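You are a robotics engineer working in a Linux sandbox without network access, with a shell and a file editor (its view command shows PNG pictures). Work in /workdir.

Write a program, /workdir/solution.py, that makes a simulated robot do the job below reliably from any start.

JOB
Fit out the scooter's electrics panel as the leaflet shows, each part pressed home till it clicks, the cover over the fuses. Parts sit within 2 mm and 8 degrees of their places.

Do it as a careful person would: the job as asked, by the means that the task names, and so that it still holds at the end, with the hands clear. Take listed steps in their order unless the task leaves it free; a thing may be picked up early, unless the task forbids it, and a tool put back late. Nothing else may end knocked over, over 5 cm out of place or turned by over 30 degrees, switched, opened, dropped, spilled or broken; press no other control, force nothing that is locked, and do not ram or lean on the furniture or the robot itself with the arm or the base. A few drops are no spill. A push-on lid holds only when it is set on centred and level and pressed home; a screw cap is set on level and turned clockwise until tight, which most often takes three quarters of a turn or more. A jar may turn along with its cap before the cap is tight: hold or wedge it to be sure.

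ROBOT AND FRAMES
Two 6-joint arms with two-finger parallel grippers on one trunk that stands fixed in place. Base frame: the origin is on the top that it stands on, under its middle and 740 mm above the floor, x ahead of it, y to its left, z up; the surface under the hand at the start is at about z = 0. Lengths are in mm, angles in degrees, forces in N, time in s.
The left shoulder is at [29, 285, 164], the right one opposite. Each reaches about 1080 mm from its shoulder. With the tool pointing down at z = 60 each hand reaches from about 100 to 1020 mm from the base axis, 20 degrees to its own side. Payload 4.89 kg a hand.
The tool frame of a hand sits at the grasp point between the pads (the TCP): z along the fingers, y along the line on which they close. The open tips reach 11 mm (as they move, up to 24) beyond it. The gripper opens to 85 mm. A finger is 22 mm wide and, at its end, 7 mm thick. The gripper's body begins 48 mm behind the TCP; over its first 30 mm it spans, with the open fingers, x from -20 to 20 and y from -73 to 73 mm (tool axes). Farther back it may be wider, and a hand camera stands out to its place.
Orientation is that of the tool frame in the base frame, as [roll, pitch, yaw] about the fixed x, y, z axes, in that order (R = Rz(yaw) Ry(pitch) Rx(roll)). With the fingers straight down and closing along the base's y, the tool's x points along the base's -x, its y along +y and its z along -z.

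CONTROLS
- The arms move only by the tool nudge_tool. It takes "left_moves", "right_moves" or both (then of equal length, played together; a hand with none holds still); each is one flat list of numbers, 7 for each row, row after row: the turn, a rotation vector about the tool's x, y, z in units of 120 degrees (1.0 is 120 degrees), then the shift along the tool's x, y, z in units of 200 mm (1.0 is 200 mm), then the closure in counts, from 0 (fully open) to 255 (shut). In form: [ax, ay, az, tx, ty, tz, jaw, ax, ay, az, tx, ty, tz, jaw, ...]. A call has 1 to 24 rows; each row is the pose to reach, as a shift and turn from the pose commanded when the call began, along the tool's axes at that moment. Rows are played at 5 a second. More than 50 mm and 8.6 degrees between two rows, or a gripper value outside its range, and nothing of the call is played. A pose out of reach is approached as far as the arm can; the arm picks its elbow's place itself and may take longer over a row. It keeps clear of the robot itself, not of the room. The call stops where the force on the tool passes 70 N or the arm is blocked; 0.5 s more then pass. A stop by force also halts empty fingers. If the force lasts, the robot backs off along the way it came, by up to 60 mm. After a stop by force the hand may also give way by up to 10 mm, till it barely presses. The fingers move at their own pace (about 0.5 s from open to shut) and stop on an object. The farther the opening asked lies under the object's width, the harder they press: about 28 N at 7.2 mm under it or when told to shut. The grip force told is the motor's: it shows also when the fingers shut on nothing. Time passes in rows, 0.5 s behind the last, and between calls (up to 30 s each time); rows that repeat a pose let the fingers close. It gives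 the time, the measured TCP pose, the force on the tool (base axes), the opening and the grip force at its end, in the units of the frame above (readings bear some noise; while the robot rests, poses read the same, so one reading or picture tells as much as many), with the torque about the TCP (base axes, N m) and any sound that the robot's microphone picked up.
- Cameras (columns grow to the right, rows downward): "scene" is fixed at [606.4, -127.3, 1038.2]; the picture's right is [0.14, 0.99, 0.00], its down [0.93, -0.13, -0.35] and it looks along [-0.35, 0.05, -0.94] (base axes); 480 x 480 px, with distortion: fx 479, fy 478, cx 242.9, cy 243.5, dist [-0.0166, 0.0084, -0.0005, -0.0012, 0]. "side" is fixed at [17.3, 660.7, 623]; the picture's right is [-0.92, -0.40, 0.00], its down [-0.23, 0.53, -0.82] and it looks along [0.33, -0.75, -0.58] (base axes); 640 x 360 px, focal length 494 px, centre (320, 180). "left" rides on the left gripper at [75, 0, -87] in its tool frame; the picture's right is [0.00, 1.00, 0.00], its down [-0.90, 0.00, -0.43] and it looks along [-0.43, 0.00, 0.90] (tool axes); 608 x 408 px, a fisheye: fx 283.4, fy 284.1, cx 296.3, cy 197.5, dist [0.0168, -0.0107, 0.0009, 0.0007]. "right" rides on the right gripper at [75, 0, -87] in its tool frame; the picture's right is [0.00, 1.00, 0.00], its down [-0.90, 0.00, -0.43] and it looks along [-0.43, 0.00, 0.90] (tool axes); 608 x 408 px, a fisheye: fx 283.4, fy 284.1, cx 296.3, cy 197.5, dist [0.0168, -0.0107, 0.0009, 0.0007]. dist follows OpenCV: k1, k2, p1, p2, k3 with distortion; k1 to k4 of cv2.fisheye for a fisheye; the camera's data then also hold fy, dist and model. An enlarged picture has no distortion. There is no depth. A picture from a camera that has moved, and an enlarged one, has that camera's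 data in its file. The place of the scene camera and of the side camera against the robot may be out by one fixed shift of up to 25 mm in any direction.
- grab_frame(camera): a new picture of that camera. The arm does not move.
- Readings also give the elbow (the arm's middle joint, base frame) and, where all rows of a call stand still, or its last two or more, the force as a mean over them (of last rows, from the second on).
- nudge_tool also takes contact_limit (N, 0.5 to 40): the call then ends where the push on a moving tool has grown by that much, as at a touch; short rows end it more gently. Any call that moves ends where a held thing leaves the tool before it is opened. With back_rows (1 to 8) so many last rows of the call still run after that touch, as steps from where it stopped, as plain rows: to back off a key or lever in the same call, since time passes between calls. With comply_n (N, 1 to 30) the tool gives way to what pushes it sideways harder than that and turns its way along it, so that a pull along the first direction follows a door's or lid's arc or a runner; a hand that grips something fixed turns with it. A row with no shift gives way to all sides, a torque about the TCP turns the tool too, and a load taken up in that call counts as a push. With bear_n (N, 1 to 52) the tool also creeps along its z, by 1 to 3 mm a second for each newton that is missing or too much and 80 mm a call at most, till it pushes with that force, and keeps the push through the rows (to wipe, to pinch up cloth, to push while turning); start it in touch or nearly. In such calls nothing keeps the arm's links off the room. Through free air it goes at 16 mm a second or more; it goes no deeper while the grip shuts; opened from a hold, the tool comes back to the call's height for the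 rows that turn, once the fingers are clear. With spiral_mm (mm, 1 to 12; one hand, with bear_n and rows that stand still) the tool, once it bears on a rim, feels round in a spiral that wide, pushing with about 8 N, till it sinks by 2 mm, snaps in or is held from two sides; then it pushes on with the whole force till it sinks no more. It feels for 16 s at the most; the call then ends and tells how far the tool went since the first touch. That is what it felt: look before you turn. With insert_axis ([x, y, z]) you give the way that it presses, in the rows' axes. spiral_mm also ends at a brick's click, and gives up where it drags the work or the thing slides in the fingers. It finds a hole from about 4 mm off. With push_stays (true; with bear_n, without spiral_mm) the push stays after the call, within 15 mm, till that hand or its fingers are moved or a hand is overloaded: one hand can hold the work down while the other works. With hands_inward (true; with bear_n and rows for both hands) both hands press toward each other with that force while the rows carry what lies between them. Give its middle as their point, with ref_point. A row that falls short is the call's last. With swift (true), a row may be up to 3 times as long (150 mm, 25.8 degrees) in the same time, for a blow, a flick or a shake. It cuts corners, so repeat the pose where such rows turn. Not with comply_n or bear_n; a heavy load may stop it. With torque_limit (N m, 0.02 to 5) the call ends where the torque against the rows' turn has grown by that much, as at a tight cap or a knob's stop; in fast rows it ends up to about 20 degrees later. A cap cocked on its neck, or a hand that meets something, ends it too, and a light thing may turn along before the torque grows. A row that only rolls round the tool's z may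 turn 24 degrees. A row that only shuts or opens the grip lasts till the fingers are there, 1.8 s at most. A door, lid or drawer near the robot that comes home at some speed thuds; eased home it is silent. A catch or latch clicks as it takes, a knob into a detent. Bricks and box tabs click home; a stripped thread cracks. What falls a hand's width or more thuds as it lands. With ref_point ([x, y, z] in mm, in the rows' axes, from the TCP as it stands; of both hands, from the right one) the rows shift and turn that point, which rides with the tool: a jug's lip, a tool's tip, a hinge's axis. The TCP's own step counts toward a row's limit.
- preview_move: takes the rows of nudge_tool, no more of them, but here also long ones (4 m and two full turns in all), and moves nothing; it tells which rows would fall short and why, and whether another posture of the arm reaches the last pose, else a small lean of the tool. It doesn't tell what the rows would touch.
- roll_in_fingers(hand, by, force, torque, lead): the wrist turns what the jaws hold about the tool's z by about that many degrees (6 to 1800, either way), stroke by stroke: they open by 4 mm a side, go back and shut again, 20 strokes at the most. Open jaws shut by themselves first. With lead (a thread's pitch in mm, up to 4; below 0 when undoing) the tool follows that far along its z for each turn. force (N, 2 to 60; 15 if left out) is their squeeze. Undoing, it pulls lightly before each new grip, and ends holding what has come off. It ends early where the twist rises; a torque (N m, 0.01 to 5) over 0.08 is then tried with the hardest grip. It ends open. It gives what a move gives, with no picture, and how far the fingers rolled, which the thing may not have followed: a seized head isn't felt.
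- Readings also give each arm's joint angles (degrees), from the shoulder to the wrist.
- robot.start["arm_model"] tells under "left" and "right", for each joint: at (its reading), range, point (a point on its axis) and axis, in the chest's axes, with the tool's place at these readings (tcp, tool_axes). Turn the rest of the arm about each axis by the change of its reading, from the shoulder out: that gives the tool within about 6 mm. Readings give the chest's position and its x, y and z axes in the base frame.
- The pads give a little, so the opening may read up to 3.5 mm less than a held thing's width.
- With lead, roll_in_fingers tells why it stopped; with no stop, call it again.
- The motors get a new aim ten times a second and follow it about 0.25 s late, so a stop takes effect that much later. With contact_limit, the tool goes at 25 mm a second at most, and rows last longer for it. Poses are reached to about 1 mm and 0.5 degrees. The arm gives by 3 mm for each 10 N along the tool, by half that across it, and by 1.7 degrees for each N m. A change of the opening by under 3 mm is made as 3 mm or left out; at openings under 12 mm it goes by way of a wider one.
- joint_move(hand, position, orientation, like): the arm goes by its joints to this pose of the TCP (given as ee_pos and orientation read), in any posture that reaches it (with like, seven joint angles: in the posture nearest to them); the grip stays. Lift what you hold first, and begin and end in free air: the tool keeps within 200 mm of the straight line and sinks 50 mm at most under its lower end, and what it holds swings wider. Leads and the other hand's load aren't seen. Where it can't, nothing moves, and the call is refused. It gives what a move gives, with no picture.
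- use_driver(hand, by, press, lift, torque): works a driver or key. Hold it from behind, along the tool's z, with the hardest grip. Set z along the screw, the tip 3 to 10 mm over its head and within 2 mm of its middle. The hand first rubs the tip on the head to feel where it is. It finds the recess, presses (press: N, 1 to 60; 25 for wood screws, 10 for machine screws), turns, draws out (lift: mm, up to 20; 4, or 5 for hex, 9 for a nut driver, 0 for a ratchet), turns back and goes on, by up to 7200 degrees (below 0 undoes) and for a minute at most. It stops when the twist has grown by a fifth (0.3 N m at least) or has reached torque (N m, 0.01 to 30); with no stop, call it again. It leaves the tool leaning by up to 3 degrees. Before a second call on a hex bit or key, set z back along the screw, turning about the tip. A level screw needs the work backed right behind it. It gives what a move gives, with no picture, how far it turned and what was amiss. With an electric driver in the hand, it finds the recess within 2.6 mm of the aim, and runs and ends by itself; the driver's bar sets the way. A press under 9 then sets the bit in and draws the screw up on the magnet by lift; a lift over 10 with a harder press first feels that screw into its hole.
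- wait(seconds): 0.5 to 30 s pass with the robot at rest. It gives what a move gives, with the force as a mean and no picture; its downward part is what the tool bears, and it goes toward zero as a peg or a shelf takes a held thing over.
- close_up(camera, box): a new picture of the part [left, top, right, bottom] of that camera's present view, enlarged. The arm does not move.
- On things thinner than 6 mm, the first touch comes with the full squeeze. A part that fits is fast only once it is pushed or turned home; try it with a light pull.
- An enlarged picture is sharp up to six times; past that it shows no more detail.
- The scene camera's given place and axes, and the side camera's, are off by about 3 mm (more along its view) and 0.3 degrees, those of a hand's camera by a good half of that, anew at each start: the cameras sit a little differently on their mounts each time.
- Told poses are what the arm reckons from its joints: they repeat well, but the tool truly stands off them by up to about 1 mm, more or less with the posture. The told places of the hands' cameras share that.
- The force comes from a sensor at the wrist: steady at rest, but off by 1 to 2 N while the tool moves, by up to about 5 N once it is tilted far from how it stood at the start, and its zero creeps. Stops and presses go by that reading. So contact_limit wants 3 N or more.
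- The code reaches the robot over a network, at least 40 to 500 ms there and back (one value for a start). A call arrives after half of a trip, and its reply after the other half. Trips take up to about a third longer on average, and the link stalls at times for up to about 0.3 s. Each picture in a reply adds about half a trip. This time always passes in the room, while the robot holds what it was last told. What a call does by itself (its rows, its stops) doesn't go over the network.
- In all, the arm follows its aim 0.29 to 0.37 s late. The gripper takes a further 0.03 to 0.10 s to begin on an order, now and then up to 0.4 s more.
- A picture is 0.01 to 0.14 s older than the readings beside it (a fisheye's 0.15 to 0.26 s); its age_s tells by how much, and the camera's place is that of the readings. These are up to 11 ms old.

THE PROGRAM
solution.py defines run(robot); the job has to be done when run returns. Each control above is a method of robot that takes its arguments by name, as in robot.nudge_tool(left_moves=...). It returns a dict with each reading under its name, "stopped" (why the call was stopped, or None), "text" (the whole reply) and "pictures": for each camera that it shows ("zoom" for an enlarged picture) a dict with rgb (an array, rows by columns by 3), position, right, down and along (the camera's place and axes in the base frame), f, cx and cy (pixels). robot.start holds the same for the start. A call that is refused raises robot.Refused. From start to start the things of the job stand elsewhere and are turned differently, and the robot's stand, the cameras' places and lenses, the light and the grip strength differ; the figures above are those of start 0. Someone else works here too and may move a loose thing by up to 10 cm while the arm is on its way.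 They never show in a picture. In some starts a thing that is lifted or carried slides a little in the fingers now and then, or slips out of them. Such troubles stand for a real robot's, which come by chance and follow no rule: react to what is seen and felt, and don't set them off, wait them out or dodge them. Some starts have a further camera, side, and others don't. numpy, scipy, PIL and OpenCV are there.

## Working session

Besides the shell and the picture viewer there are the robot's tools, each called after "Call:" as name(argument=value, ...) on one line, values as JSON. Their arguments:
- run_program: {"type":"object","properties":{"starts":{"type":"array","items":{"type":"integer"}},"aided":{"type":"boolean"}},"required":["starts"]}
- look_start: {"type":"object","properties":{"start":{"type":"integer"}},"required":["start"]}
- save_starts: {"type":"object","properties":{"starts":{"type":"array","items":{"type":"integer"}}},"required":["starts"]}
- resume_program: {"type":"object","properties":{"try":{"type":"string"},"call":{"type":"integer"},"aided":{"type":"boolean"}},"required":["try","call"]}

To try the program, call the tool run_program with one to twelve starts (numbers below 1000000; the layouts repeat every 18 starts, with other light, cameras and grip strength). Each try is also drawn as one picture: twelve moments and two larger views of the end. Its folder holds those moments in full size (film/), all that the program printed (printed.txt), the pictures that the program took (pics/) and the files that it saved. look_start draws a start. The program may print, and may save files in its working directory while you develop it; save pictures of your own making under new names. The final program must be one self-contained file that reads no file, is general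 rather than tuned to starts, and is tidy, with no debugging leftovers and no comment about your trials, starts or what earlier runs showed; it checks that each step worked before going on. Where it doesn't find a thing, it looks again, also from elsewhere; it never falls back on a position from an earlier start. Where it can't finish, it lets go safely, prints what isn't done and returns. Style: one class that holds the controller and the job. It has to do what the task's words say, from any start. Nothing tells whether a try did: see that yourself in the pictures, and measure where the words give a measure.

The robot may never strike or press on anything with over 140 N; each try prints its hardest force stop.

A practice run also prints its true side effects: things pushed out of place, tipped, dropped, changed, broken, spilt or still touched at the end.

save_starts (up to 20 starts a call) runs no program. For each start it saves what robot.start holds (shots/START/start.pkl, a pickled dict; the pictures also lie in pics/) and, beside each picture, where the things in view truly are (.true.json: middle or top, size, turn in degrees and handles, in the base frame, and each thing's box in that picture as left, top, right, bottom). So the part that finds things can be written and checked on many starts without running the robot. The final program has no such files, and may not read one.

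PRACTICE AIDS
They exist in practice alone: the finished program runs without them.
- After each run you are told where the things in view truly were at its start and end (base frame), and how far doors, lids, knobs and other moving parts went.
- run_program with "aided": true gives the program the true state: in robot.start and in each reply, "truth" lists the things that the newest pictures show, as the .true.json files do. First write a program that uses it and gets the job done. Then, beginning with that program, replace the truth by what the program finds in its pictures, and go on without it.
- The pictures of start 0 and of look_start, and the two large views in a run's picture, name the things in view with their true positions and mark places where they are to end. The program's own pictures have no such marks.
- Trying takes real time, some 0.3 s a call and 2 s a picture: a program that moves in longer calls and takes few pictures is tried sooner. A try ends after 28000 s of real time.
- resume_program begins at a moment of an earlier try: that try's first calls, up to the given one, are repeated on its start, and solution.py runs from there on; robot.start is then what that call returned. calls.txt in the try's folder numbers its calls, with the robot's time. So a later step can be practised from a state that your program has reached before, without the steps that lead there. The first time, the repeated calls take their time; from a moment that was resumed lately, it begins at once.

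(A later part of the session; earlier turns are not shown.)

```bash
cd /workdir; cat src/e_grasp.py src/f_job.py
```

```text
# ---------------------------------------------------------------- ways to grip, to look and to move

ROW = (44.0, 7.4)
HOVER, SEAT_HOVER = 45.0, 32.0
REGRIP_COST, DEAD_END_COST, SHUNNED_COST = 4.0, 15.0, 6.0
# Where a part is offered to its socket, one try after the other: along the pads, across them, and a turn for cans.
TRIES = [(0, 0, 0), (0, 0, 4), (0, 0, -4), (1.4, 0, 0), (-1.4, 0, 0), (0, 1.2, 0), (0, -1.2, 0), (0, 0, 8), (0, 0, -8),
         (2.8, 0, 0), (-2.8, 0, 0), (1.4, 1.2, 0), (-1.4, -1.2, 0), (1.4, -1.2, 0), (-1.4, 1.2, 0), (4.2, 0, 0),
         (-4.2, 0, 0)]
OTHER = {"left": "right", "right": "left"}
PARK = {hand: shift(310, side * 300, 470) @ DOWN for hand, side in SIDE.items()}
WAYPOINTS = {hand: (PARK[hand], shift(330, side * 60, 400) @ DOWN) for hand, side in SIDE.items()}
HEIGHTS = (0, 110, 150, 200, 270, 350, 430)


@functools.cache
def grasps_of(name):
    """The ways to grip a part: the tool's pose in the part's frame, the width between the pads, and a cost."""
    part = PARTS[name]
    body, (bottom, top) = part.solids[0], bounds(part.solids)
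    low, thin = body.centre - body.half, part.kind == "fuse"
    corners, inset = np.array(list(itertools.product(*zip(low, top)))), 0.7 if thin else 2.0
    pad = np.float32([(-11, 0), (11, 0), (11, -PAD_LENGTH), (-11, -PAD_LENGTH)])
    grasps = []
    for closing, angle in itertools.product(range(2 if thin else 3), range(0, 360, 15)):
        width, y = (top - bottom)[closing], np.eye(3)[closing]
        z = apply(spin(y * angle), np.eye(3)[closing - 1])
        x = np.cross(y, z)
        # The tips go past the middle, but stop short of the faces on which the part may rest.
        tip, overhang = (low + top) / 2 + 12 * z, PAD_WIDTH / 2 * np.abs(x)
        tip = np.where(z < -0.45, np.maximum(tip, low + inset + overhang - [0, 0, 1.2 * thin]), tip)
        tip = np.where(z > 0.45, np.minimum(tip, top - inset - overhang), tip)
        tip[closing] = (bottom + top)[closing] / 2
        aside = max(8.0, 0.7 * body.half @ np.abs(x))
        for along, back in ((0, 0), (aside, 0), (-aside, 0), (0, 9)):
            tips = pose_of(np.array([x, y, z]).T, tip + along * x - back * z)
            face = cv2.convexHull(np.float32(apply(inverse(tips), corners)[:, ::2]))
            area = cv2.intersectConvexConvex(face, pad)[0]
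            if width < 62 and area > (14 if thin else 130) and face[..., 1].min() > -46:
                cost = 1.2 * max(0, 1 - area / (50 if thin else 400)) + abs(along) / 8 + 0.8 * (closing == 2)
                grasps += [Record(pose=tips @ turn("z", flip) @ shift(z=-tip_reach(width)), width=width, cost=cost)
                           for flip in (0, 180)]
    return sorted(grasps, key=lambda grasp: grasp.cost)


def from_above(tool, width):
    """Tells whether the hand comes from above, with pads that stay over the table when they shut on `width`."""
    tips = itertools.product((-PAD_WIDTH / 2, PAD_WIDTH / 2), (-width / 2, width / 2), [tip_reach(width)])
    return tool[2, 2] < -0.45 and apply(tool, list(tips))[:, 2].min() > 0.2


def ways_of(part):
    """The turns that leave a part's shape as it is."""
    return [turn("z", 360 * k / part.ways) for k in range(part.ways)]


def seats_of(part):
    return [shift(*part.seat, PANEL_TOP) @ way for way in ways_of(part)]


def levelled(part, pose):
    """The frame in which a part is gripped: for a can on its side, the one with its y axis up."""
    if part.solids[0].round and abs(pose[2, 2]) < 0.5:
        return pose @ turn("z", bearing(pose[2]) - 90)
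    return pose


def camera_pose(eye, yaw, tilt):
    """The tool's pose that puts its camera at `eye`."""
    return shift(*eye) @ turn("z", yaw) @ turn("y", tilt) @ DOWN @ shift(*-CAMERA)


STATIONS = [(hand, camera_pose((360, side * y, 420), -90 * side, tilt))
            for hand, side in SIDE.items() for y, tilt in ((340, 26), (130, 10))]


def joint_path(arm, start, end):
    """(joints, tool pose) at steps that are short enough for one row each."""
    count = 1
    while True:
        steps = [(joints, arm_frames(arm, joints)[3]) for joints in np.linspace(start, end, count + 1)]
        worst = max(np.max(np.divide(apart(a[1], b[1]), ROW)) for a, b in zip(steps, steps[1:]))
        if worst <= 1:
            return steps[1:]
        count = max(count + 1, int(count * worst))


class Setback(Exception):
    """A step has not worked."""


class Lost(Setback):
    """A part is nowhere to be seen."""


class PanelJob:
    """The controller and the job."""

    def __init__(self, robot):
        self.robot, self.now = robot, dict(robot.start)
        self.arms = {hand: arm_of(robot.start, hand) for hand in SIDE}
        self.lenses = {hand: view_of(robot.start["pictures"][hand]) for hand in SIDE}
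        self.jaws = dict.fromkeys(SIDE, OPEN)
        self.mounts = {hand: np.zeros(3) for hand in SIDE}
        self.table_tones, self.eyes, self.leads, self.shunned = {}, [], {}, []
        self.panel = self.block = self.edges = self.hold = None
        self.tall_things = [(shift(500, 0, 130), np.array([380.0, 900, 130]), 0.0)]
        self.loose, self.fitted = {}, {}

    # ------------------------------------------------------------ moving

    def call(self, control, **arguments):
        try:
            reply = getattr(self.robot, control)(**arguments)
        except self.robot.Refused as refusal:
            raise Setback(f"{control} was refused: {refusal}") from None
        self.now.update(reply)
        return reply

    def tool(self, hand):
        rotation = Rotation.from_euler("xyz", self.now[hand + "_orientation"], degrees=True)
        return pose_of(rotation.as_matrix(), self.now[hand + "_ee_pos"])

    def joints(self, hand):
        return np.delete(np.array(self.now[hand + "_joint angles"], float), 2)

    def opening(self, hand):
        return float(np.clip(self.now[hand + "_opening"], 0, OPEN))

    def upward_force(self, hand):
        return self.now[hand + "_wrist_force"][2]

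    def play(self, hand, poses, **options):
        """One call's rows. A part that has left the fingers meanwhile is given up as lost."""
        back, counts = inverse(self.tool(hand)), np.clip((85.7 - self.jaws[hand]) / 0.3387, 0, 255)
        rows = [(*rotation_vector(back @ pose) / 120, *(back @ pose)[:3, 3] / 200, counts) for pose in poses]
        reply = self.call("nudge_tool", **{hand + "_moves": np.ravel(rows).tolist()}, **options)
        if self.hold and self.hold.hand == hand and self.opening(hand) < 3:
            self.leads[self.hold.name], self.hold = self.tool(hand)[:3, 3] * [1, 1, 0], None
            raise Setback("it has left the fingers")
        return reply

    def follow(self, hand, poses, **options):
        poses = [*poses, poses[-1]]
        while poses:
            here = self.tool(hand)
            rows = list(itertools.takewhile(lambda pose: apart(here, pose)[1] < 150, poses[:24]))
            stopped, poses = self.play(hand, rows, **options)["stopped"], poses[len(rows):]
            if np.greater(apart(self.tool(hand), rows[-1]), (2.5 if stopped else 12, 6)).any():
                self.play(hand, [self.tool(hand)] * 3)
                self.shunned.append((hand, rows[-1]))
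                raise Setback(f"the {hand} arm did not get through")

    def glide(self, hand, goal, **options):
        """Moves the tool in a straight line."""
        here = self.tool(hand)
        count = int(np.max(np.divide(apart(here, goal), ROW))) + 1
        self.follow(hand, [between(here, goal, (k + 1) / count) for k in range(count)], **options)

    def settle(self, hand, goal, **options):
        """Moves the tool in a straight line and takes out what error remains."""
        self.glide(hand, goal, **options)
        for _ in range(2):
            if not self.now["stopped"] and np.greater(apart(self.tool(hand), goal), (0.35, 0.3)).any():
                self.glide(hand, goal, **options)

    def rise(self, hand, height):
        self.glide(hand, shift(z=height) @ self.tool(hand))

    def set_jaws(self, hand, opening):
        self.jaws[hand] = opening
        self.play(hand, [self.tool(hand)] * 3)

    def travel(self, hand, goal):
        """Takes a hand to a pose on a clear way, with the other hand parked."""
        other = OTHER[hand]
        if apart(self.tool(other), PARK[other])[0] > 20:
            self.follow(other, self.route(other, PARK[other]))
        if np.greater(apart(self.tool(hand), goal), (2, 1)).any():
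            self.follow(hand, self.route(hand, goal))

    # ------------------------------------------------------------ keeping clear

    def whereabouts(self):
        return {**{name: found.pose for name, found in self.loose.items()},
                **{name: self.panel @ seat for name, seat in self.fitted.items()}}

    def flat_things(self, without=None):
        """Obstacles for the panel, the fuse block and the parts."""
        if self.panel is None:
            return []
        things = grown(placed(self.panel, PANEL[:1] + PANEL_FITTINGS), 1.0) + placed(self.panel, SOCKETS)
        if self.block is not None:
            things += grown(placed(self.block, BLOCK), 1.5)
        for name, pose in self.whereabouts().items():
            if name != without:
                things += grown(placed(pose, hull_of(PARTS[name])), 1.5)
        return things

    def room(self, without=None, travelling=False):
        """For each hand, what it has to keep clear of; the table comes first."""
        things = TABLE + self.flat_things(without) + grown(self.tall_things, 8) + grown(POST, 4)
        if travelling:
            things += grown(TABLE, 28)
        if self.edges:
            ahead, left, right = np.add(self.edges, 500)
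            things += [(pose, np.full(3, 500.0), 0.0)
                       for pose in (shift(ahead, 0, 400), shift(400, left, 400), shift(400, -right, 400))]
        room = {}
        for hand, arm in self.arms.items():
            joints = self.joints(hand) if travelling else arm_joints(arm, PARK[hand])
            room[OTHER[hand]] = stacked(things + grown(trunk_obstacles(arm, joints) + limb_obstacles(arm, joints), 20))
        return room

    def gaps(self, hand, joints, tool, fingers, room):
        """The gaps to each obstacle from the fingers, and from the hand and the arm."""
        arm, hand_body = self.arms[hand], hand_balls(tool, 2 * fingers[-3].centre[1])
        own = stacked(grown(trunk_obstacles(arm, joints), 25))
        wide = [ball_gaps(np.vstack([hand_body, arm_balls(arm, joints)]), room[hand]).min(axis=1),
                ball_gaps(hand_body, own).min(axis=1), box_gaps(tool, fingers, own)]
        return box_gaps(tool, fingers, room[hand]), np.concatenate(wide)

    def crowding(self, hand, tool, fingers, room):
        """The cost of a tool pose; endless where it is out of reach or meets something."""
        joints = arm_joints(self.arms[hand], tool, spare=7.0)
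        if joints is None:
            return np.inf
        fine, wide = self.gaps(hand, joints, tool, fingers, room)
        if min(fine.min(), wide.min()) < 0:
            return np.inf
        return (np.maximum(1 - fine[1:] / 4, 0) ** 2).sum() + 1.5 * max(1 - wide.min() / 15, 0) ** 2

    def route(self, hand, goal):
        """The tool poses on the lowest way to a goal that keeps the hand and what it holds clear."""
        arm, start, fingers = self.arms[hand], self.tool(hand), finger_solids(max(self.opening(hand), self.jaws[hand]))
        hold = self.hold if self.hold and self.hold.hand == hand else None
        room = self.room(travelling=True)

        def margins(joints, tool):
            carried = [box_gaps(tool @ hold.pose, hull_of(PARTS[hold.name]), room[hand])] if hold else []
            return np.concatenate([*self.gaps(hand, joints, tool, fingers, room), *carried])

        first, last = self.joints(hand), arm_joints(arm, goal, spare=1.0)
        if last is not None:
            at_ends = np.minimum(margins(first, start), margins(last, goal)) - 1.5
            for spare, (out, into), via, height in itertools.product(
                    (14, 3), itertools.product((0, 90), repeat=2), (None, *WAYPOINTS[hand]), HEIGHTS):
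                ends = start @ shift(z=-out), goal @ shift(z=-into)
                lifted = [shift(z=max(height - end[2, 3], 0)) @ end for end in ends]
                stops = [arm_joints(arm, pose, spare=1.0) for pose in (ends[0], lifted[0], via, lifted[1], ends[1])
                         if pose is not None and pose is not start and apart(pose, start)[0] > 5]
                if all(stop is not None for stop in stops):
                    stops = [first, *stops, last]
                    legs = [joint_path(arm, a, b) for a, b in zip(stops, stops[1:]) if np.abs(a - b).max() > 0.01]
                    if all((margins(*step) >= np.minimum(at_ends, spare)).all() for leg in legs for step in leg):
                        return [tool for leg in legs for _, tool in leg + leg[-1:]][:-2] + [goal]
        self.shunned.append((hand, goal))
        raise Setback("there is no clear way")

    # ------------------------------------------------------------ planning grips

    def dislike(self, hand, tool):
        """The cost that a pose has from the failures at it or above it."""
        return SHUNNED_COST * sum(side == hand and np.linalg.norm(pose[:2, 3] - tool[:2, 3]) < 25
                                  and apart(pose, tool)[1] < 12 for side, pose in self.shunned)

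    def access(self, hand, tool, width, room):
        """The cost of bringing the fingers straight down to a pose and away, and how much wider they may open."""
        if not from_above(tool, width):
            return np.inf, 0
        best = np.inf, 0
        for slack, extra in ((13, 0.0), (7, 0.6)):
            cost = extra + 0.7 * (np.degrees(np.arccos(min(1.0, -tool[2, 2]))) / 60) ** 2
            for height, weight in ((0, 1.0), (20, 0.3), (HOVER + 5, 0.3)):
                if cost < best[0]:
                    cost += weight * self.crowding(hand, shift(z=height) @ tool, finger_sweep(width, slack), room)
            best = min(best, (cost, slack))
        return best[0] + self.dislike(hand, tool), best[1]

    def pick_option(self, name, hand, grasp, pose, room):
        """What it costs to take a part that lies at `pose` in one way; it should be in view of the hand's camera."""
        tool = levelled(PARTS[name], pose) @ grasp.pose
        cost, slack = self.access(hand, tool, grasp.width, room)
        if cost < np.inf:
            eye, middle = apply(shift(z=HOVER) @ tool, CAMERA), middle_of(PARTS[name], pose)
            sight = np.column_stack([np.linspace(middle, eye, 30), np.zeros(30)])
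            cost += 3.0 * (ball_gaps(sight, room[hand]).min() < -1) + max(0, -SIDE[hand] * pose[1, 3]) / 250
        return Record(hand=hand, grasp=grasp, tool=tool, held=inverse(tool) @ pose, slack=slack, cost=cost + grasp.cost)

    def seat_option(self, name, hand, held, width, room):
        """The best way to seat a part that has the pose `held` in the tool's frame."""
        options = [(self.access(hand, shift(z=2) @ self.panel @ seat @ inverse(held), width, room), seat)
                   for seat in seats_of(PARTS[name])]
        (cost, slack), seat = min(options, key=lambda option: option[0])
        return Record(pose=seat, slack=slack, cost=cost)

    def free_spots(self, name, near, room):
        """Some open places on the table, not far from a point."""
        points = np.array([(x, y, 25, 0) for x in range(200, 600, 25) for y in range(-450, 451, 25)], float)
        space = np.min([ball_gaps(points, stack)[1:].min(axis=0) for stack in room.values()], axis=0)
        space -= np.linalg.norm(PARTS[name].solids[0].half[:2])
        merit = np.minimum(space, 70) - 0.08 * np.linalg.norm(points[:, :2] - near[:2], axis=1)
        merit[space < 22], spots = -np.inf, []
        while len(spots) < 7 and merit.max() > -np.inf:
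            spots.append(points[merit.argmax(), :2])
            merit[np.linalg.norm(points[:, :2] - spots[-1], axis=1) < 70] = -np.inf
        return spots

    def good_rests(self, name, near, room):
        """(cost, pose) of places on the table; the best are those from which a part can go straight to its seat."""
        seatable = [(self.seat_option(name, hand, inverse(grasp.pose), grasp.width, room).cost, hand, grasp)
                    for hand in SIDE for grasp in grasps_of(name) if grasp.pose[2, 2] < -0.45 and grasp.cost < 1]
        seatable.sort(key=lambda option: option[0] + option[2].cost)
        spots, rests = self.free_spots(name, near, room), []
        for stance in stances(PARTS[name]):
            usable = [(cost, hand, grasp) for cost, hand, grasp in seatable
                      if cost < np.inf and from_above(stance.pose @ grasp.pose, grasp.width)][:6]
            for spot, yaw in itertools.product(spots, range(0, 360, 30)):
                pose = shift(*spot) @ turn("z", yaw) @ stance.pose
                cost = min([DEAD_END_COST] + [cost + self.pick_option(name, hand, grasp, pose, room).cost
                                              for cost, hand, grasp in usable])
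                rests.append((cost + max(0, stance.tallness - 1) ** 1.5 + np.linalg.norm(spot - near[:2]) / 400, pose))
        return sorted(rests, key=lambda rest: rest[0])

    def rest_option(self, name, hand, held, width, rests, room):
        """The best way to lay a held part down for a new grip."""
        part, best = PARTS[name], Record(cost=np.inf)
        level = turn("z", -bearing(held[1])) if part.solids[0].round else np.eye(4)
        for (outlook, rest), way in itertools.product(rests, ways_of(part)):
            if outlook < best.cost:
                cost, slack = self.access(hand, shift(z=0.5) @ rest @ way @ level @ inverse(held), width, room)
                if cost + outlook < best.cost:
                    best = Record(pose=rest @ way @ level, slack=slack, cost=cost + outlook)
        return best

    def plan_pick(self, name):
        """The best way to take a part: one that seats it at once, or else one that lays it down better."""
        pose, room = self.loose[name].pose, self.room(name)
        options = [self.pick_option(name, hand, grasp, pose, room) for hand in SIDE for grasp in grasps_of(name)]
        options = sorted((option for option in options if option.cost < np.inf), key=lambda option: option.cost)
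        best, least = None, np.inf
        for option in options:
            if option.cost < least:
                cost = option.cost + self.seat_option(name, option.hand, option.held, option.grasp.width, room).cost
                if cost < least:
                    best, least, option.direct = option, cost, True
        if options and least > options[0].cost + REGRIP_COST:
            rests = self.good_rests(name, pose[:3, 3], room)
            for option in options[:30]:
                if rests and option.cost + rests[0][0] + REGRIP_COST / 2 < least:
                    rest = self.rest_option(name, option.hand, option.held, option.grasp.width, rests, room)
                    if option.cost + rest.cost + REGRIP_COST / 2 < least:
                        best, least, option.direct = option, option.cost + rest.cost + REGRIP_COST / 2, False
        if best:
            best.total = least
        return best

    def plan_drag(self, name):
        """A hand, a pose with its shut finger tips on top of a part, and a way along which to draw it into the open."""
        part, pose, room, options = PARTS[name], self.loose[name].pose, self.room(name), []
        top = np.array([*middle_of(part, pose)[:2], bounds(part.solids, pose)[1][2]])

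        def gaps(way):
            return np.min([box_gaps(shift(*way) @ pose, hull_of(part), stack)[1:] for stack in room.values()], axis=0)

        ways = [(-min(gaps(way).min(), 40) / 8 - way @ unit([330, 0, 0] - top) / 50, way)
                for way in (55 * turn("z", angle)[:3, 0] for angle in range(0, 360, 20))
                if all((gaps(share * way) >= np.minimum(gaps(0 * way), 3) - 1).all() for share in (0.1, 0.3, 0.6, 1))]
        for hand, yaw, tilt in itertools.product(SIDE, range(0, 360, 20), (0, -25, 25, -50, 50)):
            tool = (shift(*top) @ turn("z", yaw) @ turn("y", tilt) @ DOWN
                    @ shift(np.sign(tilt) * -PAD_WIDTH / 2, 0, -tip_reach(0)))
            cost = abs(tilt) / 40 + self.dislike(hand, tool)
            cost += sum(self.crowding(hand, shift(z=z) @ tool, finger_sweep(0, 0), room) for z in (0, HOVER))
            if cost < np.inf:
                options += [(cost + merit + self.crowding(hand, shift(*way) @ tool, finger_sweep(0, 0), room), hand, tool, way)
                            for merit, way in ways]
        cost, *plan = min(options, key=lambda option: option[0], default=[np.inf])
        return plan if cost < np.inf else None
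```

```bash
cd /workdir; cat src/g_look.py src/h_work.py
```

```text
    # ------------------------------------------------------------ looking

    def view(self, hand, picture):
        view, tool = view_of(picture), self.tool(hand)
        view.pose[:3, 3] -= tool[:3, :3] @ self.mounts[hand]
        view.blinds = hand_blinds(tool, self.opening(hand))
        return view

    def look(self, hand):
        return self.view(hand, self.call("grab_frame", camera=hand)["pictures"][hand])

    def zoom(self, hand, point, radius):
        lens = self.lenses[hand]
        lens.pose = self.tool(hand) @ MOUNT
        size, half = np.array(lens.rgb.shape[1::-1]), min(max(51.0, radius * scale_at(lens, point)), 200.0)
        middle = np.clip(project(lens, point), half, size - half)
        frame = [*map(float, middle - half), *map(float, middle + half)]
        return self.view(hand, self.call("close_up", camera=hand, box=frame)["pictures"]["zoom"])

    def calibrate(self, hand):
        """Finds from the open pads how far the hand's camera sits off its told place."""
        tool, pads = self.tool(hand), [pad_lines(self.opening(hand))]
        view = self.zoom(hand, tool[:3, 3], 62)
        view.blinds, starts = [], itertools.product((-2.5, 0, 2.5), (-1, 1), (-2.5, 0, 2.5))
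        best = max((fit(view, pads, tool @ shift(*start), [3, 3, 3, 0, 0, 0], tool, reach=2) for start in starts),
                   key=lambda found: found.score)
        if best.score > 0.6:
            self.mounts[hand] += (inverse(tool) @ best.pose)[:3, 3]

    def bulk(self, hand):
        """What stands between a hand's camera and the table, besides its own fingers."""
        things = POST + limb_obstacles(self.arms[OTHER[hand]], self.joints(OTHER[hand]))
        return things + [piece for side, arm in self.arms.items() for piece in trunk_obstacles(arm, self.joints(side))]

    def table_chart(self, hand, view):
        chart = chart_of(view, grown(self.bulk(hand), 2))
        chart.seen &= chart.steep
        chart.table = self.table_tones[hand] if hand in self.table_tones else table_tone(chart)
        return chart

    def survey(self):
        """Finds the panel, the leaflet, the fuse block and the table's edges, and then the parts."""
        for hand in SIDE:
            self.rise(hand, max(350 - self.tool(hand)[2, 3], 0))
        views, charts = [], []
        for aside in (0, -70, 70):
            for hand, station in STATIONS:
                self.travel(hand, shift(aside) @ station)
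                if not self.mounts[hand].any():
                    self.calibrate(hand)
                views.append(self.look(hand))
                charts.append(self.table_chart(hand, views[-1]))
                self.table_tones[hand] = charts[-1].table
            guesses = faces(charts, "grey", shift(z=PANEL_TOP), 2 * PANEL[0].half[:2],
                            pose_grid(range(200, 560, 15), range(-300, 301, 15), range(-90, 90, 12)))
            panel = fixture(views, PANEL, itertools.islice(guesses, 2), (0, 180))
            if panel.score > 0.4:
                break
        else:
            raise Setback("the panel is not to be seen")
        self.panel = panel.pose
        for chart in charts:
            chart.seen &= ~shadow(chart, placed(self.panel, PANEL[:1] + PANEL_FITTINGS), 4)
        leaflet = next(faces(charts, "white", SHEET_LEAN @ shift(z=100) @ turn("y", 90), (200, 420),
                             pose_grid(range(380, 760, 12), range(-360, 361, 15), range(-30, 31, 10))))
        sheet = fixture(views, [SHEET], [leaflet @ SHEET_LEAN])
        self.tall_things = leaflet_obstacles(sheet.pose @ inverse(SHEET_LEAN) if sheet.score > 0.4 else leaflet)
        for chart in charts:
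            chart.seen &= ~shadow(chart, self.tall_things, 6)
        self.edges = table_edges(charts)
        guesses = faces(charts, "brown", shift(z=5), 2 * BLOCK[0].half[:2],
                        pose_grid(range(140, 600, 12), range(-500, 501, 20), range(-90, 90, 15)))
        blocks = [fixture(views, BLOCK, [guess]) for guess in itertools.islice(guesses, 4)]
        self.block = blocks[np.argmax([block.score - 0.03 * rank for rank, block in enumerate(blocks)])].pose
        for hand, station in reversed(STATIONS):
            if len(self.loose) < len(PARTS):
                self.travel(hand, station)
                self.scan(hand)

    def examine(self, hand, point, radius, without):
        """An enlarged view of a place and its chart; the known things, but for one part, are marked in both."""
        view = self.zoom(hand, point, radius)
        chart = chart_of(view, self.tall_things, footprint(view.pose[:3, 3], point), (radius + 50,) * 2, 1.0)
        others = [thing for thing in self.flat_things(without) + self.bulk(hand)
                  if np.linalg.norm(thing[0][:2, 3] - point[:2]) < radius + 100 + np.linalg.norm(thing[1]) + thing[2]]
        chart.table, chart.known = self.table_tones[hand], shadow(chart, others, 2)
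        view.blinds += grown(others, -3) + self.tall_things
        return view, chart

    def scan(self, hand):
        """Looks for parts where none is known to lie, and forgets those that have gone."""
        chart = self.table_chart(hand, self.look(hand))
        self.eyes.append(chart.eye)
        x, y, (ahead, left, right) = chart.points[..., 0], chart.points[..., 1], np.subtract(self.edges, 10)
        chart.seen &= (x > 20) & (x < ahead) & (y < left) & (-y < right) & ~shadow(chart, self.tall_things, 6)
        for name, found in list(self.loose.items()):
            place = shadow(chart, placed(found.pose, PARTS[name].solids[:1]))
            if place.any() and colour_mask(chart, "table")[place].mean() > 0.9:
                self.leads[name] = self.loose.pop(name).pose[:3, 3]
        for name, part in PARTS.items():
            names = [other for other in family_of(name) if other not in self.fitted]
            if names[:1] == [name]:
                colour = part.solids[0].colour
                mask, sizes = colour_mask(chart, colour), (6, 90) if colour in HUES else (10, 200)
                for _ in range(2 * len(names) + 1):
                    for point, radius in blobs(chart, mask & ~shadow(chart, self.flat_things(), 3), *sizes)[:1]:
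                        if not self.identify(hand, names, point, radius):
                            mask &= np.linalg.norm(chart.points - point, axis=2) > radius + 2

    def identify(self, hand, names, point, radius):
        """Notes the part, out of some, that lies at a patch of the table. Tells whether there is one."""
        view, chart = self.examine(hand, point, min(radius, 75) + 22, None)
        sightings = {name: recognise(view, chart, PARTS[name], point,
                                     np.clip(radius + 6 - np.sort(PARTS[name].solids[0].half)[1], 9, 36)) for name in names}
        name = max(sightings, key=lambda name: sightings[name].score)
        found = sightings[name]
        if found.score < 0.5 or found.share < 0.6:
            if found.score > 0.3 and name not in self.loose:
                self.leads.setdefault(name, point)
            return False
        if name in self.loose and self.loose[name].score > found.score:
            return False
        found.pose, found.sure = by_lettering(view, PARTS[name], found.pose), found.score > 0.8 and "fuse" == PARTS[name].kind
        self.loose[name] = found
        return True

    def viewpoint(self, point, distance, sights=((0, 0, -1),)):
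        """A hand and a pose with a clear view of a point along one of `sights`, best from where none has looked yet."""
        room, options = self.room(), []
        for hand, yaw, tilt in itertools.product(SIDE, range(0, 360, 30), (-35, -10, 5, 20, 35)):
            sight = apply(turn("z", yaw) @ turn("y", tilt) @ DOWN, unit([-0.15, 0, 1]))
            eye = point - distance * sight
            tool = camera_pose(eye, yaw, tilt)
            cost = self.crowding(hand, tool, finger_sweep(OPEN, 0), room) + self.dislike(hand, tool)
            if cost < np.inf and not hidden(point[None] + [0, 0, 8], eye, self.tall_things + POST + self.trunks(hand, tool))[0]:
                cost += (np.abs(arm_joints(self.arms[hand], tool) - self.joints(hand)).max() / 200
                         + 4 * np.linalg.norm(np.subtract(sights, sight), axis=1).min() + max(0, -SIDE[hand] * point[1]) / 250)
                options.append((cost + sum(np.linalg.norm(eye - old) < 30 for old in self.eyes), hand, tool))
        return min(options, key=lambda option: option[0])[1:] if options else None

    def trunks(self, hand, tool):
        """The bases and upper arms of both sides while one hand is at a pose."""
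        return [piece for side, arm in self.arms.items()
                for piece in trunk_obstacles(arm, arm_joints(arm, tool if side == hand else PARK[side]))]

    def lookouts(self, name):
        """Yields the places from which to look for a part, the likeliest first."""
        for place in [*STATIONS, *itertools.product((180, 480), (0, -280, 280, -480, 480))]:
            if name in self.leads:
                yield self.viewpoint(self.leads.pop(name), 290)
            yield place if place[0] in SIDE else self.viewpoint(np.array([*place, 0.0]), 330)

    def go_and_look(self, hand, pose):
        self.jaws[hand] = OPEN
        self.travel(hand, pose)
        if self.opening(hand) < OPEN - 5:
            self.set_jaws(hand, OPEN)

    def find(self, name):
        for lookout in filter(None, self.lookouts(name)):
            with contextlib.suppress(Setback):
                self.go_and_look(*lookout)
                self.scan(lookout[0])
            if name in self.loose:
                return
        raise Lost("it is not to be seen")

    def inspect(self, name):
        """Makes sure from close by which way round a part lies: from straight above, or at a slant for the cover."""
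        part, pose = PARTS[name], self.loose[name].pose
        middle, sights = middle_of(part, pose), [(0, 0, -1)]
        if part.kind == "cover":
            sights = [apply(turn("z", bearing(pose[:3, 1])) @ turn("x", tilt), sights[0]) for tilt in (-27, 27)]
        lookout = self.viewpoint(middle, 200, sights)
        if lookout:
            self.go_and_look(*lookout)
            self.eyes.append(apply(lookout[1], CAMERA))
            del self.loose[name]
            rivals = [other for other in family_of(name) if other not in self.fitted]
            self.identify(lookout[0], rivals, middle, part.solids[0].half.max() + 10)
            if name not in self.loose:
                self.leads[name] = middle
                raise Setback("it is not where it was")
        self.loose[name].sure = True

    def track(self, hand, name):
        """Measures, from just above it, where a part lies now."""
        part, known = PARTS[name], self.loose[name].pose
        middle = middle_of(part, known)
        view, chart = self.examine(hand, middle, np.linalg.norm(part.solids[0].half) + 22, name)
        guesses = sweep(view, part.solids, [about(middle, turn("z", yaw)) @ known for yaw in (0, -4, 4)], 7, 0.8)
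        found = max((rested(view, chart, part, pose) for pose in [known, *guesses]),
                    key=lambda result: result.score + result.edges)
        if found.score < 0.5 and found.edges < 0.5:
            self.leads[name] = self.loose.pop(name).pose[:3, 3]
            raise Setback("it is not where it was")
        leaning = fit(view, part.solids, found.pose, [2, 2, 2, 8, 8, 3], reach=1.5)
        if leaning.score > found.edges + 0.1 and np.linalg.norm(leaning.pose[2, :3] - found.pose[2, :3]) > 0.07:
            sight = middle - view.pose[:3, 3]
            found.pose = shift(*sight * -bounds(part.solids, leaning.pose)[0][2] / sight[2]) @ leaning.pose
        found.pose, found.sure = by_lettering(view, part, found.pose), True
        self.loose[name] = found

    def measure_hold(self):
        """Finds how the held part sits in the fingers. A shift along the line of sight hardly shows."""
        hold, tool = self.hold, self.tool(self.hold.hand)
        part, pose = PARTS[hold.name], tool @ hold.pose
        middle, across = middle_of(part, pose), tool[:3, 1]
        view = self.zoom(hold.hand, middle, np.linalg.norm(part.solids[0].half) + 16)
        aside, results = unit(np.cross(across, middle - view.pose[:3, 3])), []
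        axes = pose_of(np.array([aside, across, np.cross(aside, across)]).T)
        for slide, pitch in itertools.product((0, -4, 4, -8, 8), (0, -10, 10)):
            start = shift(*slide * aside) @ about(middle, spin(pitch * across)) @ pose
            found = fit(view, part.solids, start, [2, 1, 0.25, 0.3, 1.5, 0.3], axes)
            if part.solids[0].round:
                found = fit(view, part.solids, found.pose, [0, 0, 0, 0, 0, 5], found.pose, reach=1.5)
            results.append((found.score - 0.1 * bool(slide) - 0.12 * bool(pitch), found))
        found = max(results, key=lambda result: result[0])[1]
        if found.score > 0.3:
            hold.pose = inverse(tool) @ by_lettering(view, part, found.pose)
        return found

    def measure_panel(self):
        """The panel's pose as the holding hand sees it, which is truest for the arm's posture of the moment."""
        part, pose = PARTS[self.hold.name], self.tool(self.hold.hand) @ self.hold.pose
        view = self.zoom(self.hold.hand, middle_of(part, pose) - [0, 0, 15], 75)
        blinds = placed(pose, part.solids) + [thing for name, seat in self.fitted.items()
                                              for thing in placed(self.panel @ seat, hull_of(PARTS[name]))]
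        found = max((fit(view, PANEL, shift(x, y) @ self.panel, [3, 3, 0.7, 0, 0, 0.6], blinds=blinds)
                     for x, y in ((0, 0), (-2, -2), (-2, 2), (2, -2), (2, 2))), key=lambda found: found.score)
        return found.pose if found.score > 0.3 else self.panel

    def seen_in_seat(self, hand, name):
        """Tells whether a part that has been let go shows in its seat."""
        part, pose = PARTS[name], self.panel @ self.fitted[name]
        view, _ = self.examine(hand, middle_of(part, pose), np.linalg.norm(part.solids[0].half) + 16, name)
        found = fit(view, hull_of(part)[:1] if part.kind == "fuse" else part.solids, pose, [2, 2, 1, 0, 0, 2])
        return found.share < 0.3 or found.score > 0.0

    # ------------------------------------------------------------ handling

    def approach(self, name):
        """Brings open fingers over a part. Gives the way to take it, or None where there is none."""
        for _ in range(4):
            plan = self.plan_pick(name)
            if plan is None:
                return None
            self.jaws[plan.hand] = plan.grasp.width + plan.slack
            self.travel(plan.hand, shift(z=HOVER) @ plan.tool)
            self.track(plan.hand, name)
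            fresh = self.pick_option(name, plan.hand, plan.grasp, self.loose[name].pose, self.room(name))
            if fresh.cost < plan.cost + 3 and np.less(apart(fresh.tool, plan.tool), 15).all():
                fresh.direct = plan.direct
                return fresh
        raise Setback("it lies otherwise than it seemed")

    def pick(self, name, plan):
        hand, width = plan.hand, plan.grasp.width
        self.jaws[hand] = width + plan.slack
        self.glide(hand, shift(z=HOVER - 5) @ plan.tool)
        self.loose[name].sure = False
        self.glide(hand, shift(z=5) @ plan.tool, contact_limit=7)
        self.settle(hand, plan.tool, contact_limit=7)
        self.set_jaws(hand, 0)
        self.leads[name] = self.loose.pop(name).pose[:3, 3]
        if not -4 < self.opening(hand) - width < 2:
            self.shunned.append((hand, plan.tool))
            self.set_jaws(hand, width + plan.slack)
            raise Setback("the fingers did not shut on it")
        missed = (inverse(self.tool(hand)) @ plan.tool)[:3, 3] * [1, 0, 1]
        self.hold = Record(name=name, hand=hand, pose=shift(*missed) @ plan.held, width=width, direct=plan.direct)
        self.rise(hand, HOVER)
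        self.measure_hold()

    def drag(self, name):
        """Draws a part that the fingers cannot get round into the open."""
        plan = self.plan_drag(name)
        if plan is None:
            raise Lost("the fingers cannot get at it")
        hand, tool, way = plan
        self.jaws[hand] = 0
        self.travel(hand, shift(z=HOVER) @ tool)
        self.glide(hand, shift(z=8) @ tool, contact_limit=7)
        self.shunned.append((hand, tool))
        self.leads[name] = self.loose.pop(name).pose[:3, 3] + way
        self.play(hand, [shift(z=height) @ tool for height in range(6, -4, -1)], contact_limit=4)
        here = shift(z=-2) @ self.tool(hand)
        self.play(hand, [shift(*share * way) @ here for share in (0, *np.linspace(0, 1, 12))])
        self.rise(hand, HOVER)

    def let_go(self, slack):
        hand, self.hold = self.hold.hand, None
        self.set_jaws(hand, self.opening(hand) + slack)
        self.rise(hand, HOVER)

    def lay_down(self):
        """Lays the held part where the next grip can seat it."""
        hold, room, part = self.hold, self.room(), PARTS[self.hold.name]
        rests = self.good_rests(hold.name, self.tool(hold.hand)[:3, 3], room)
        rest = self.rest_option(hold.name, hold.hand, hold.pose, hold.width, rests, room)
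        if rest.cost == np.inf:
            raise Setback("there is no place to lay it down")
        self.travel(hold.hand, shift(z=HOVER) @ rest.pose @ inverse(hold.pose))
        self.measure_hold()
        goal = rest.pose @ inverse(hold.pose)
        self.glide(hold.hand, shift(z=28) @ goal)
        self.play(hold.hand, [shift(z=z) @ goal for z in (23, 18, 13, 8, 5, 3, 2, 1, 0, -1, -1)], contact_limit=5)
        self.loose[hold.name] = Record(pose=rest.pose, score=0.5, sure=part.kind == "fuse" and rest.pose[2, 2] ** 2 < 0.5)
        self.let_go(rest.slack)

    def press(self, hand, goal):
        """Pushes down to a pose and past it till something clicks, and eases off again. Tells whether it clicked."""
        free, force = np.array(self.now[hand + "_wrist_force"]), np.zeros(3)
        for step in (self.tool(hand)[2, 3] - goal[2, 3] - 5, 4.5, *[3] * 6):
            here, way = self.tool(hand), np.array([*np.clip(0.2 * force[:2], -1, 1), -step])
            reply = self.play(hand, [shift(*share * way) @ here for share in (0.34, 0.67, 1, 1)])
            force, height = self.now[hand + "_wrist_force"] - free, self.tool(hand)[2, 3] - goal[2, 3]
            clicked = "snap" in reply["text"] or "click" in reply["text"]
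            if clicked or reply["stopped"] or force[2] > 36 or (force[2] > 15 and height > SOCKET_DEPTH - 1.5):
                break
        self.play(hand, [shift(*0.15 * force[:2], max(force[2] - 2, 0) / 3.5) @ self.tool(hand)] * 2)
        return clicked

    def insert(self, seat):
        """Plugs the held part in; where it does not go in, tries beside that place."""
        hold, hand, part = self.hold, self.hold.hand, PARTS[self.hold.name]
        goal = self.panel @ seat.pose @ inverse(hold.pose)
        self.travel(hand, shift(z=SEAT_HOVER) @ goal)
        hold.direct = False
        for along, across, twist in TRIES:
            if twist and not part.solids[0].round:
                continue
            if self.measure_hold().score < 0.3 or abs(self.opening(hand) - hold.width) > 4:
                raise Setback("it has shifted in the fingers")
            place = self.measure_panel() @ seat.pose
            aside = apply(turn("z", bearing(self.tool(hand)[:3, 1])), [across, along, 0])
            goal = shift(*aside) @ place @ turn("z", twist) @ inverse(hold.pose)
            self.settle(hand, shift(z=SOCKET_DEPTH + 4) @ goal, contact_limit=7)
            if self.press(hand, goal):
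                self.fitted[hold.name] = seat.pose
                self.let_go(seat.slack)
                if not self.seen_in_seat(hand, hold.name):
                    self.leads[hold.name] = (self.panel @ self.fitted.pop(hold.name))[:3, 3]
                    raise Setback("it has not stayed in its seat")
                return
            self.rise(hand, 10)
            self.glide(hand, shift(z=SEAT_HOVER) @ goal)
        self.shunned.append((hand, goal))
        raise Setback("it does not click home")

    def recover(self):
        """Lifts a hand that has got stuck low down."""
        for hand in SIDE:
            if self.tool(hand)[2, 3] < 75:
                with contextlib.suppress(Setback):
                    self.rise(hand, 35)

    # ------------------------------------------------------------ the job

    def advance(self, name):
        """Takes the next step with a part."""
        hold = self.hold
        if hold:
            seat = self.seat_option(hold.name, hold.hand, hold.pose, hold.width, self.room())
            if hold.name == name and hold.direct and seat.cost < np.inf:
                self.insert(seat)
            else:
                self.lay_down()
        elif name not in self.loose:
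            self.find(name)
        elif not self.loose[name].sure:
            self.inspect(name)
        elif plan := self.approach(name):
            self.pick(name, plan)
        else:
            self.drag(name)

    def fit_part(self, name):
        for _ in range(30):
            try:
                self.advance(name)
            except Setback as setback:
                print(f"{name}: {setback}")
                self.recover()
                if isinstance(setback, Lost):
                    return
            if name in self.fitted:
                return

    def stand_down(self):
        """Puts away what is still held and takes both hands clear."""
        for _ in range(4):
            try:
                if self.hold:
                    self.lay_down()
                for hand in SIDE:
                    self.travel(hand, PARK[hand])
                return
            except Setback:
                self.recover()

    def run(self):
        try:
            self.survey()
        except Setback as setback:
            print(f"Nothing is done: {setback}.")
            return
        for name in [*PARTS] * 2:
            fuses_missing = any(part.kind == "fuse" and other not in self.fitted for other, part in PARTS.items())
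            if name not in self.fitted and not (PARTS[name].kind == "cover" and fuses_missing):
                self.fit_part(name)
        self.stand_down()
        for name in PARTS:
            if name not in self.fitted:
                print(f"Not done: the {name} is not fitted.")


def run(robot):
    PanelJob(robot).run()
```

```bash
cd /workdir; cat fake.py debug.py dev.py ed.py build.sh lg.sh; sort o2.txt | uniq -c; grep -v "no clear" o1.txt
```

```text
from dev import *
PO={**pickle.load(open('poses_0.pkl','rb')),**pickle.load(open('poses_9.pkl','rb'))}
def tilt(T): return np.degrees(np.arccos(min(1,-T[2,2])))
class Fake(PanelJob):
    """kinematics only; perception is the truth"""
    def __init__(s,k,seed=None):
        st=pickle.load(open('shots/%d/start.pkl'%k,'rb')); super().__init__(Record(start=st)); P=PO[k]; s.out=[]; s.rows=0
        s.panel=P['panel']; s.block=P['block']; s.tall_things=leaflet_obstacles(P['leaflet']); s.edges=[s.panel[0,3]+418,s.panel[1,3]+655,645-s.panel[1,3]]
        s.true={n:P[n] for n in PARTS}
        if seed is not None:
            rng=np.random.default_rng(seed)
            for n,part in PARTS.items():
                s.loose={m:Record(pose=p) for m,p in s.true.items()}; room=s.room(n)
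                for _ in range(100):
                    S=[x for x in stances(part) if x.tallness<2.1]; c=s.true[n][:2,3]+rng.uniform(-70,70,2)
                    p=shift(*c)@turn('z',rng.uniform(0,360))@S[rng.integers(len(S))].pose
                    if c[0]>90 and min(box_gaps(p,hull_of(part),r)[1:].min() for r in room.values())>0: s.true[n]=p; break
        s.loose={n:Record(pose=p,score=1,sure=False) for n,p in s.true.items()}
    def survey(s):
        for h in SIDE: s.travel(h,PARK[h]) if 0 else s.put(h,PARK[h])
    def put(s,h,T):
        j=arm_joints(s.arms[h],T,spare=0); assert j is not None
        s.now[h+'_ee_pos']=T[:3,3]; s.now[h+'_orientation']=Rotation.from_matrix(T[:3,:3]).as_euler('xyz',degrees=True); s.now[h+'_joint angles']=np.insert(j,2,0)
    def play(s,h,poses,**o):
        here=s.tool(h)
        for a,b in zip([here,*poses],poses): assert apart(a,b)[0]<50 and apart(a,b)[1]<8.6,apart(a,b)
        s.rows+=len(poses)+5; s.put(h,poses[-1]); s.now['stopped']=None
        s.now[h+'_opening']=s.jaws[h] if s.jaws[h] or not getattr(s,'w',0) else s.w
        return s.now
    def pick(s,n,plan):
        s.w=plan.grasp.width; s.out.append('%s%s%d%s'%(plan.hand[0],'' if plan.direct else '*',round(tilt(plan.tool)),'^v'[int(plan.tool[2,0]<-.01)])); super().pick(n,plan)
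    def drag(s,n):
        p=s.plan_drag(n); s.out.append('DRAG' if p else 'NODRAG'); s.w=0; P=s.loose[n].pose; super().drag(n); s.loose[n]=Record(pose=shift(*p[2])@P,sure=False,score=1)
    def identify(s,h,names,point,r): s.loose[s.cur]=s.keep
    def inspect(s,n): s.cur=n; s.keep=s.loose[n]; super().inspect(n)
    def track(s,h,n): pass
    def measure_hold(s): return Record(score=1)
    def measure_panel(s): return s.panel
    def press(s,h,g): s.put(h,g); s.out.append('>%d%s'%(round(tilt(g)),'^v'[int(g[2,0]<-.01)])); return True
    def seen_in_seat(s,h,n): return True
    def fit_part(s,n): s.out.append('|'+(n[:3] if n!='fuse cover' else 'cov')); super().fit_part(n)
if __name__=='__main__':
    _p=print
    for a in sys.argv[1:]:
        k,*seed=map(int,a.split(':')); J=Fake(k,*seed); t0=time.time()
        print=lambda m: J.out.append('!'+m.split(': ')[-1][:24])
        J.run(); _p(a,'%.0fs sim%.0f'%(time.time()-t0,J.rows/5),' '.join(J.out).replace(' |','|').replace(' >','>'),flush=True)


# ================= development logging (not part of the final program)
import os, pickle, time, traceback
np.set_printoptions(precision=2, suppress=True, linewidth=200)
LOG = open('log.txt', 'w'); COUNT = [0, 0]; JOB = [None]
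def log(*a): print('[%d %.0f]' % (COUNT[1], JOB[0].now['t']), *a, file=LOG, flush=True)
def tilt_of(T): return round(np.degrees(np.arccos(min(1, -T[2, 2]))))
def snap(v, items, tag):
    im = v.rgb[..., ::-1].copy()
    for solids, pose, bl in items:
        if pose is not None:
            for p in outline(v, solids, pose, bl).pixels: cv2.circle(im, tuple(np.round(p * 16).astype(int)), 14, (0, 255, 0), -1, cv2.LINE_AA, 4)
    cv2.imwrite('d%03d_%s.jpg' % (COUNT[1], tag.replace(' ', '_')), im)
def wrap(name):
    def deco(f):
        old = getattr(PanelJob, name); setattr(PanelJob, name, lambda s, *a, **k: f(s, lambda *b, **c: old(s, *b, **c), *a, **k))
    return deco
@wrap('call')
def _(s, old, control, **k):
    JOB[0] = s; COUNT[1] += 1; r = old(control, **k)
    extra = [l for l in r['text'].split('\n') if not l.startswith(('left', 'right', 't:', 'chest'))]
    if control == 'preview_move' or r.get('stopped') or any('heard' in l for l in extra): log('  reply', control, r.get('stopped'), extra)
    if getattr(s, 'verbose', 0) and control == 'nudge_tool':
        h = 'left' if 'left_moves' in k else 'right'; log('    ', np.array(r[h + '_ee_pos']), 'F', np.array(r[h + '_wrist_force']), 'op', r[h + '_opening'])
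    return r
@wrap('view')
def _(s, old, hand, p):
    v = s.last = old(hand, p); v.tool = s.tool(hand); v.hand = hand; v.opening = s.opening(hand)
    pickle.dump(Record(**{**vars(v), 'rgb': cv2.imencode('.png', v.rgb)[1]}), open('v%03d.pkl' % COUNT[1], 'wb')); return v
@wrap('calibrate')
def _(s, old, hand): old(hand); log('mount', hand, s.mounts[hand])
@wrap('survey')
def _(s, old):
    old(); log('panel', s.panel[:3, 3], round(bearing(s.panel[:3, 0]), 2), 'block', s.block[:2, 3], 'leaf', s.tall_things[0][0][:3, 3], 'edges', np.array(s.edges), 'missing', [n for n in PARTS if n not in s.loose])
_recognise = recognise; SEEN = []
def recognise(view, chart, part, *a, **k):
    r = _recognise(view, chart, part, *a, **k); SEEN.append(([n for n, p in PARTS.items() if p is part][0], r)); return r
@wrap('identify')
def _(s, old, hand, names, point, radius, *a):
    SEEN.clear(); ok = old(hand, names, point, radius, *a); R = sorted(SEEN, key=lambda x: -x[1].score); n, r = R[0]
    log('identify', ok, point[:2], round(radius), [(m, round(x.score, 2)) for m, x in R[:2]], r.pose is not None and (r.pose[:3, 3], r.pose[2, 2].round(1), round(r.share, 2)))
    snap(s.last, [(PARTS[n].solids, r.pose, ())], 'id ' + n); return ok
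@wrap('plan_pick')
def _(s, old, name):
    t = time.process_time(); p = old(name)
    log('PLAN', name, p and (p.hand, 'direct' if p.direct else 'relay', 'tilt', tilt_of(p.tool), 'camera', 'top' if p.tool[2, 0] > 0 else 'low', 'w', float(p.grasp.width), 'slack', p.slack, round(p.total, 1)), '%.1fs' % (time.process_time() - t)); return p
@wrap('relocate')
def _(s, old, hand, name):
    P = s.loose[name].pose; SEEN.clear()
    try: old(hand, name)
    except Setback:
        log('relocate FAILED', [round(r.score, 2) for _, r in SEEN]); snap(s.last, [(PARTS[name].solids, P, ())], 'gone ' + name); raise
    r = s.loose[name]; log('relocate', r.pose[:3, 3], 'moved', np.array(apart(P, r.pose)), 'score %.2f edges %.2f' % (r.score, r.edges), 'up', r.pose[2, :3]); snap(s.last, [(PARTS[name].solids, r.pose, ())], 'at ' + name)
@wrap('set_jaws')
def _(s, old, hand, o):
    old(hand, o)
    if o == 0: log('shut', s.opening(hand), s.now[hand + '_grip_force'], 'F', np.array(s.now[hand + '_wrist_force']))
@wrap('measure_hold')
def _(s, old, v, *a, **k):
    H = s.hold.pose; r = old(v, *a, **k); c = PARTS[s.hold.name].solids[0].centre
    log('hold', apply(s.hold.pose, c) - apply(H, c), rotation_vector(s.hold.pose @ inverse(H)), 'score %.2f share %.2f' % (r.score, r.share), 'tilt', tilt_of(s.tool(s.hold.hand)), 'camera', 'top' if s.tool(s.hold.hand)[2, 0] > 0 else 'low')
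    snap(v, [(PARTS[s.hold.name].solids, r.pose, ())], 'hold ' + s.hold.name); return r
@wrap('measure_panel')
def _(s, old, v, blinds=()):
    P = old(v, blinds); log('panel off', P[:3, 3] - s.panel[:3, 3], round(bearing(P[:3, 0]), 2))
    if s.hold: snap(v, [(PARTS[s.hold.name].solids, s.tool(s.hold.hand) @ s.hold.pose, ()), (PANEL, P, blinds)], 'hold ' + s.hold.name)
    return P
@wrap('press')
def _(s, old, hand, goal, *a, **k):
    log('press to', goal[:3, 3], 'F', np.array(s.now[hand + '_wrist_force'])); s.verbose = 1
    try: r = old(hand, goal, *a, **k)
    finally: s.verbose = 0
    log('PRESSED', s.hold and s.hold.name, r); return r
@wrap('lay_down')
def _(s, old, *a):
    n = s.hold.name; old(*a); log('laid', n, s.loose[n].pose[:3, 3] if n in s.loose else None)
_print = print
def print(*a, **k):
    if 'file' not in k: log('!!', *a)
    _print(*a, **k)
_run = run
def run(robot):
    try: _run(robot)
    except Exception: log('CRASH', traceback.format_exc()); _print('CRASH', traceback.format_exc()[-600:])
    log('END cpu %.0f' % time.process_time())
import pickle,glob,time,sys,json
open('/tmp/all.py','w').write(''.join(open(f).read() for f in sorted(glob.glob('/workdir/src/[a-h]_*.py')))); exec(compile(open('/tmp/all.py').read(),'/tmp/all.py','exec'))
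from mont import mont
np.set_printoptions(precision=2,suppress=True,linewidth=170)
def shots(path): return pickle.load(open(path+'/shots.pkl','rb'))
def bgr(a): return np.ascontiguousarray(a[...,::-1])
def old_blinds(tool,opening):
    return placed(tool,finger_solids(opening)+[box((40,130,45),-93),box((75,75,60),-150)])
def prep(v):
    if not hasattr(v,'blinds'): v.blinds=hand_blinds(v.tool,v.opening)
    return v
def draw(v,solids,pose,blinds=(),im=None,col=(0,255,0),crop=None,size=300):
    im=bgr(v.rgb).copy() if im is None else im
    e=outline(v,solids,pose,blinds)
    if crop:
        c=project(v,apply(pose,solids[0].centre)); r=crop*scale_at(v,pose[:3,3]); k=size/2/r
        M=np.array([[k,0,size/2-k*c[0]],[0,k,size/2-k*c[1]]]); im=cv2.warpAffine(im,M,(size,size),flags=cv2.INTER_CUBIC); px=e.pixels*k+M[:,2]
    else: px=e.pixels
    for p,w in zip(px,e.weights): cv2.circle(im,tuple(np.round(p*16).astype(int)),14,col if w>.9 else (255,255,0),-1,cv2.LINE_AA,4)
    return im
RUNS={int(p.split('start')[1]):p for p in glob.glob('/workdir/runs/00[67]_start*')}
def vw(run,n):
    v=pickle.load(open('/workdir/runs/%s/v%03d.pkl'%(run,n),'rb')); v.rgb=cv2.imdecode(v.rgb,1); return v
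def gam(im,g=0.6): return np.uint8(255*(im/255.)**g)
def sub(f,a,b):
    s=open(f).read(); assert a in s,(f,a); open(f,'w').write(s.replace(a,b))
def cut(f,a,b,new):
    s=open(f).read(); i=s.index(a); j=s.index(b,i) if b else len(s); open(f,'w').write(s[:i]+new+s[j:])
A,B,C,D,E_,F,G,H=['/workdir/src/'+n+'.py' for n in 'a_geometry b_camera c_fit d_plan e_grasp f_job g_look h_work'.split()]
#!/bin/bash
cd /workdir; cat src/[a-h]_*.py > solution.py; [ "$1" = final ] || cat debug.py >> solution.py; python -m py_compile solution.py && wc -l solution.py
#!/bin/bash
# lg.sh run from to : log lines with call numbers in [from,to]
sed 's/np.float64//g; s/array//g' runs/$1/log.txt | awk -v a=${2:-0} -v b=${3:-99999} '{n=substr($1,2)+0} /^\[/ && n>=a && n<=b' | cut -c1-${W:-150}
      1 10 35s sim391 |sta l45^>45v|lam l30v>60^|fla r32v>60^|vol r0^>0^|ign r0^>0^|dio l*30v l60^>30v|gre l*0^ l60^>30v|yel r60^>30v|blu r*0^ r60^>30v|red r*0^ r60^>30v|ora NODRAG|ora NODRAG
      1 11 144s sim589 |sta l45^>45v|lam l*15v l45^>45v|fla l*15v l45^>45v|vol r15^>15^|ign l15^>15^|dio l*0^ r60^>30v|gre r*0^ r60^>30v|yel r*0^ r60^>30v|blu r60^|red l*0^ l60^>30v|ora r*15v r60^>30v|blu r0^>0^|cov l0^>0^
      1 9 357s sim37 |sta r*0^|lam|fla|vol|ign|dio|gre|yel|blu|red|ora|sta|lam|fla|vol|ign|dio|gre|yel|blu|red|ora
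      1 Not done: the blue fuse is not fitted.
      1 Not done: the diode pack is not fitted.
      1 Not done: the flasher relay is not fitted.
      2 Not done: the fuse cover is not fitted.
      1 Not done: the green fuse is not fitted.
      1 Not done: the ignition unit is not fitted.
      1 Not done: the lamp relay is not fitted.
      2 Not done: the orange fuse is not fitted.
      1 Not done: the red fuse is not fitted.
      1 Not done: the starter relay is not fitted.
      1 Not done: the voltage regulator is not fitted.
      1 Not done: the yellow fuse is not fitted.
     88 blue fuse: there is no clear way
     60 diode pack: there is no clear way
     60 flasher relay: there is no clear way
     61 green fuse: there is no clear way
     60 ignition unit: there is no clear way
     60 lamp relay: there is no clear way
      2 orange fuse: the fingers cannot get at it
     60 orange fuse: there is no clear way
     60 red fuse: there is no clear way
     57 starter relay: there is no clear way
     60 voltage regulator: there is no clear way
     60 yellow fuse: there is no clear way
Not done: the yellow fuse is not fitted.
Not done: the fuse cover is not fitted.
0 373s sim357 |sta l30^>60v|lam r30v>60^|fla l45^>45v|vol r0^>0^|ign r0^>0^|dio r30^>60v|gre r60^>30v|yel|blu r*15v r60^>30v|red r60^>30v|ora r*0^ r60^>30v|yel
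```

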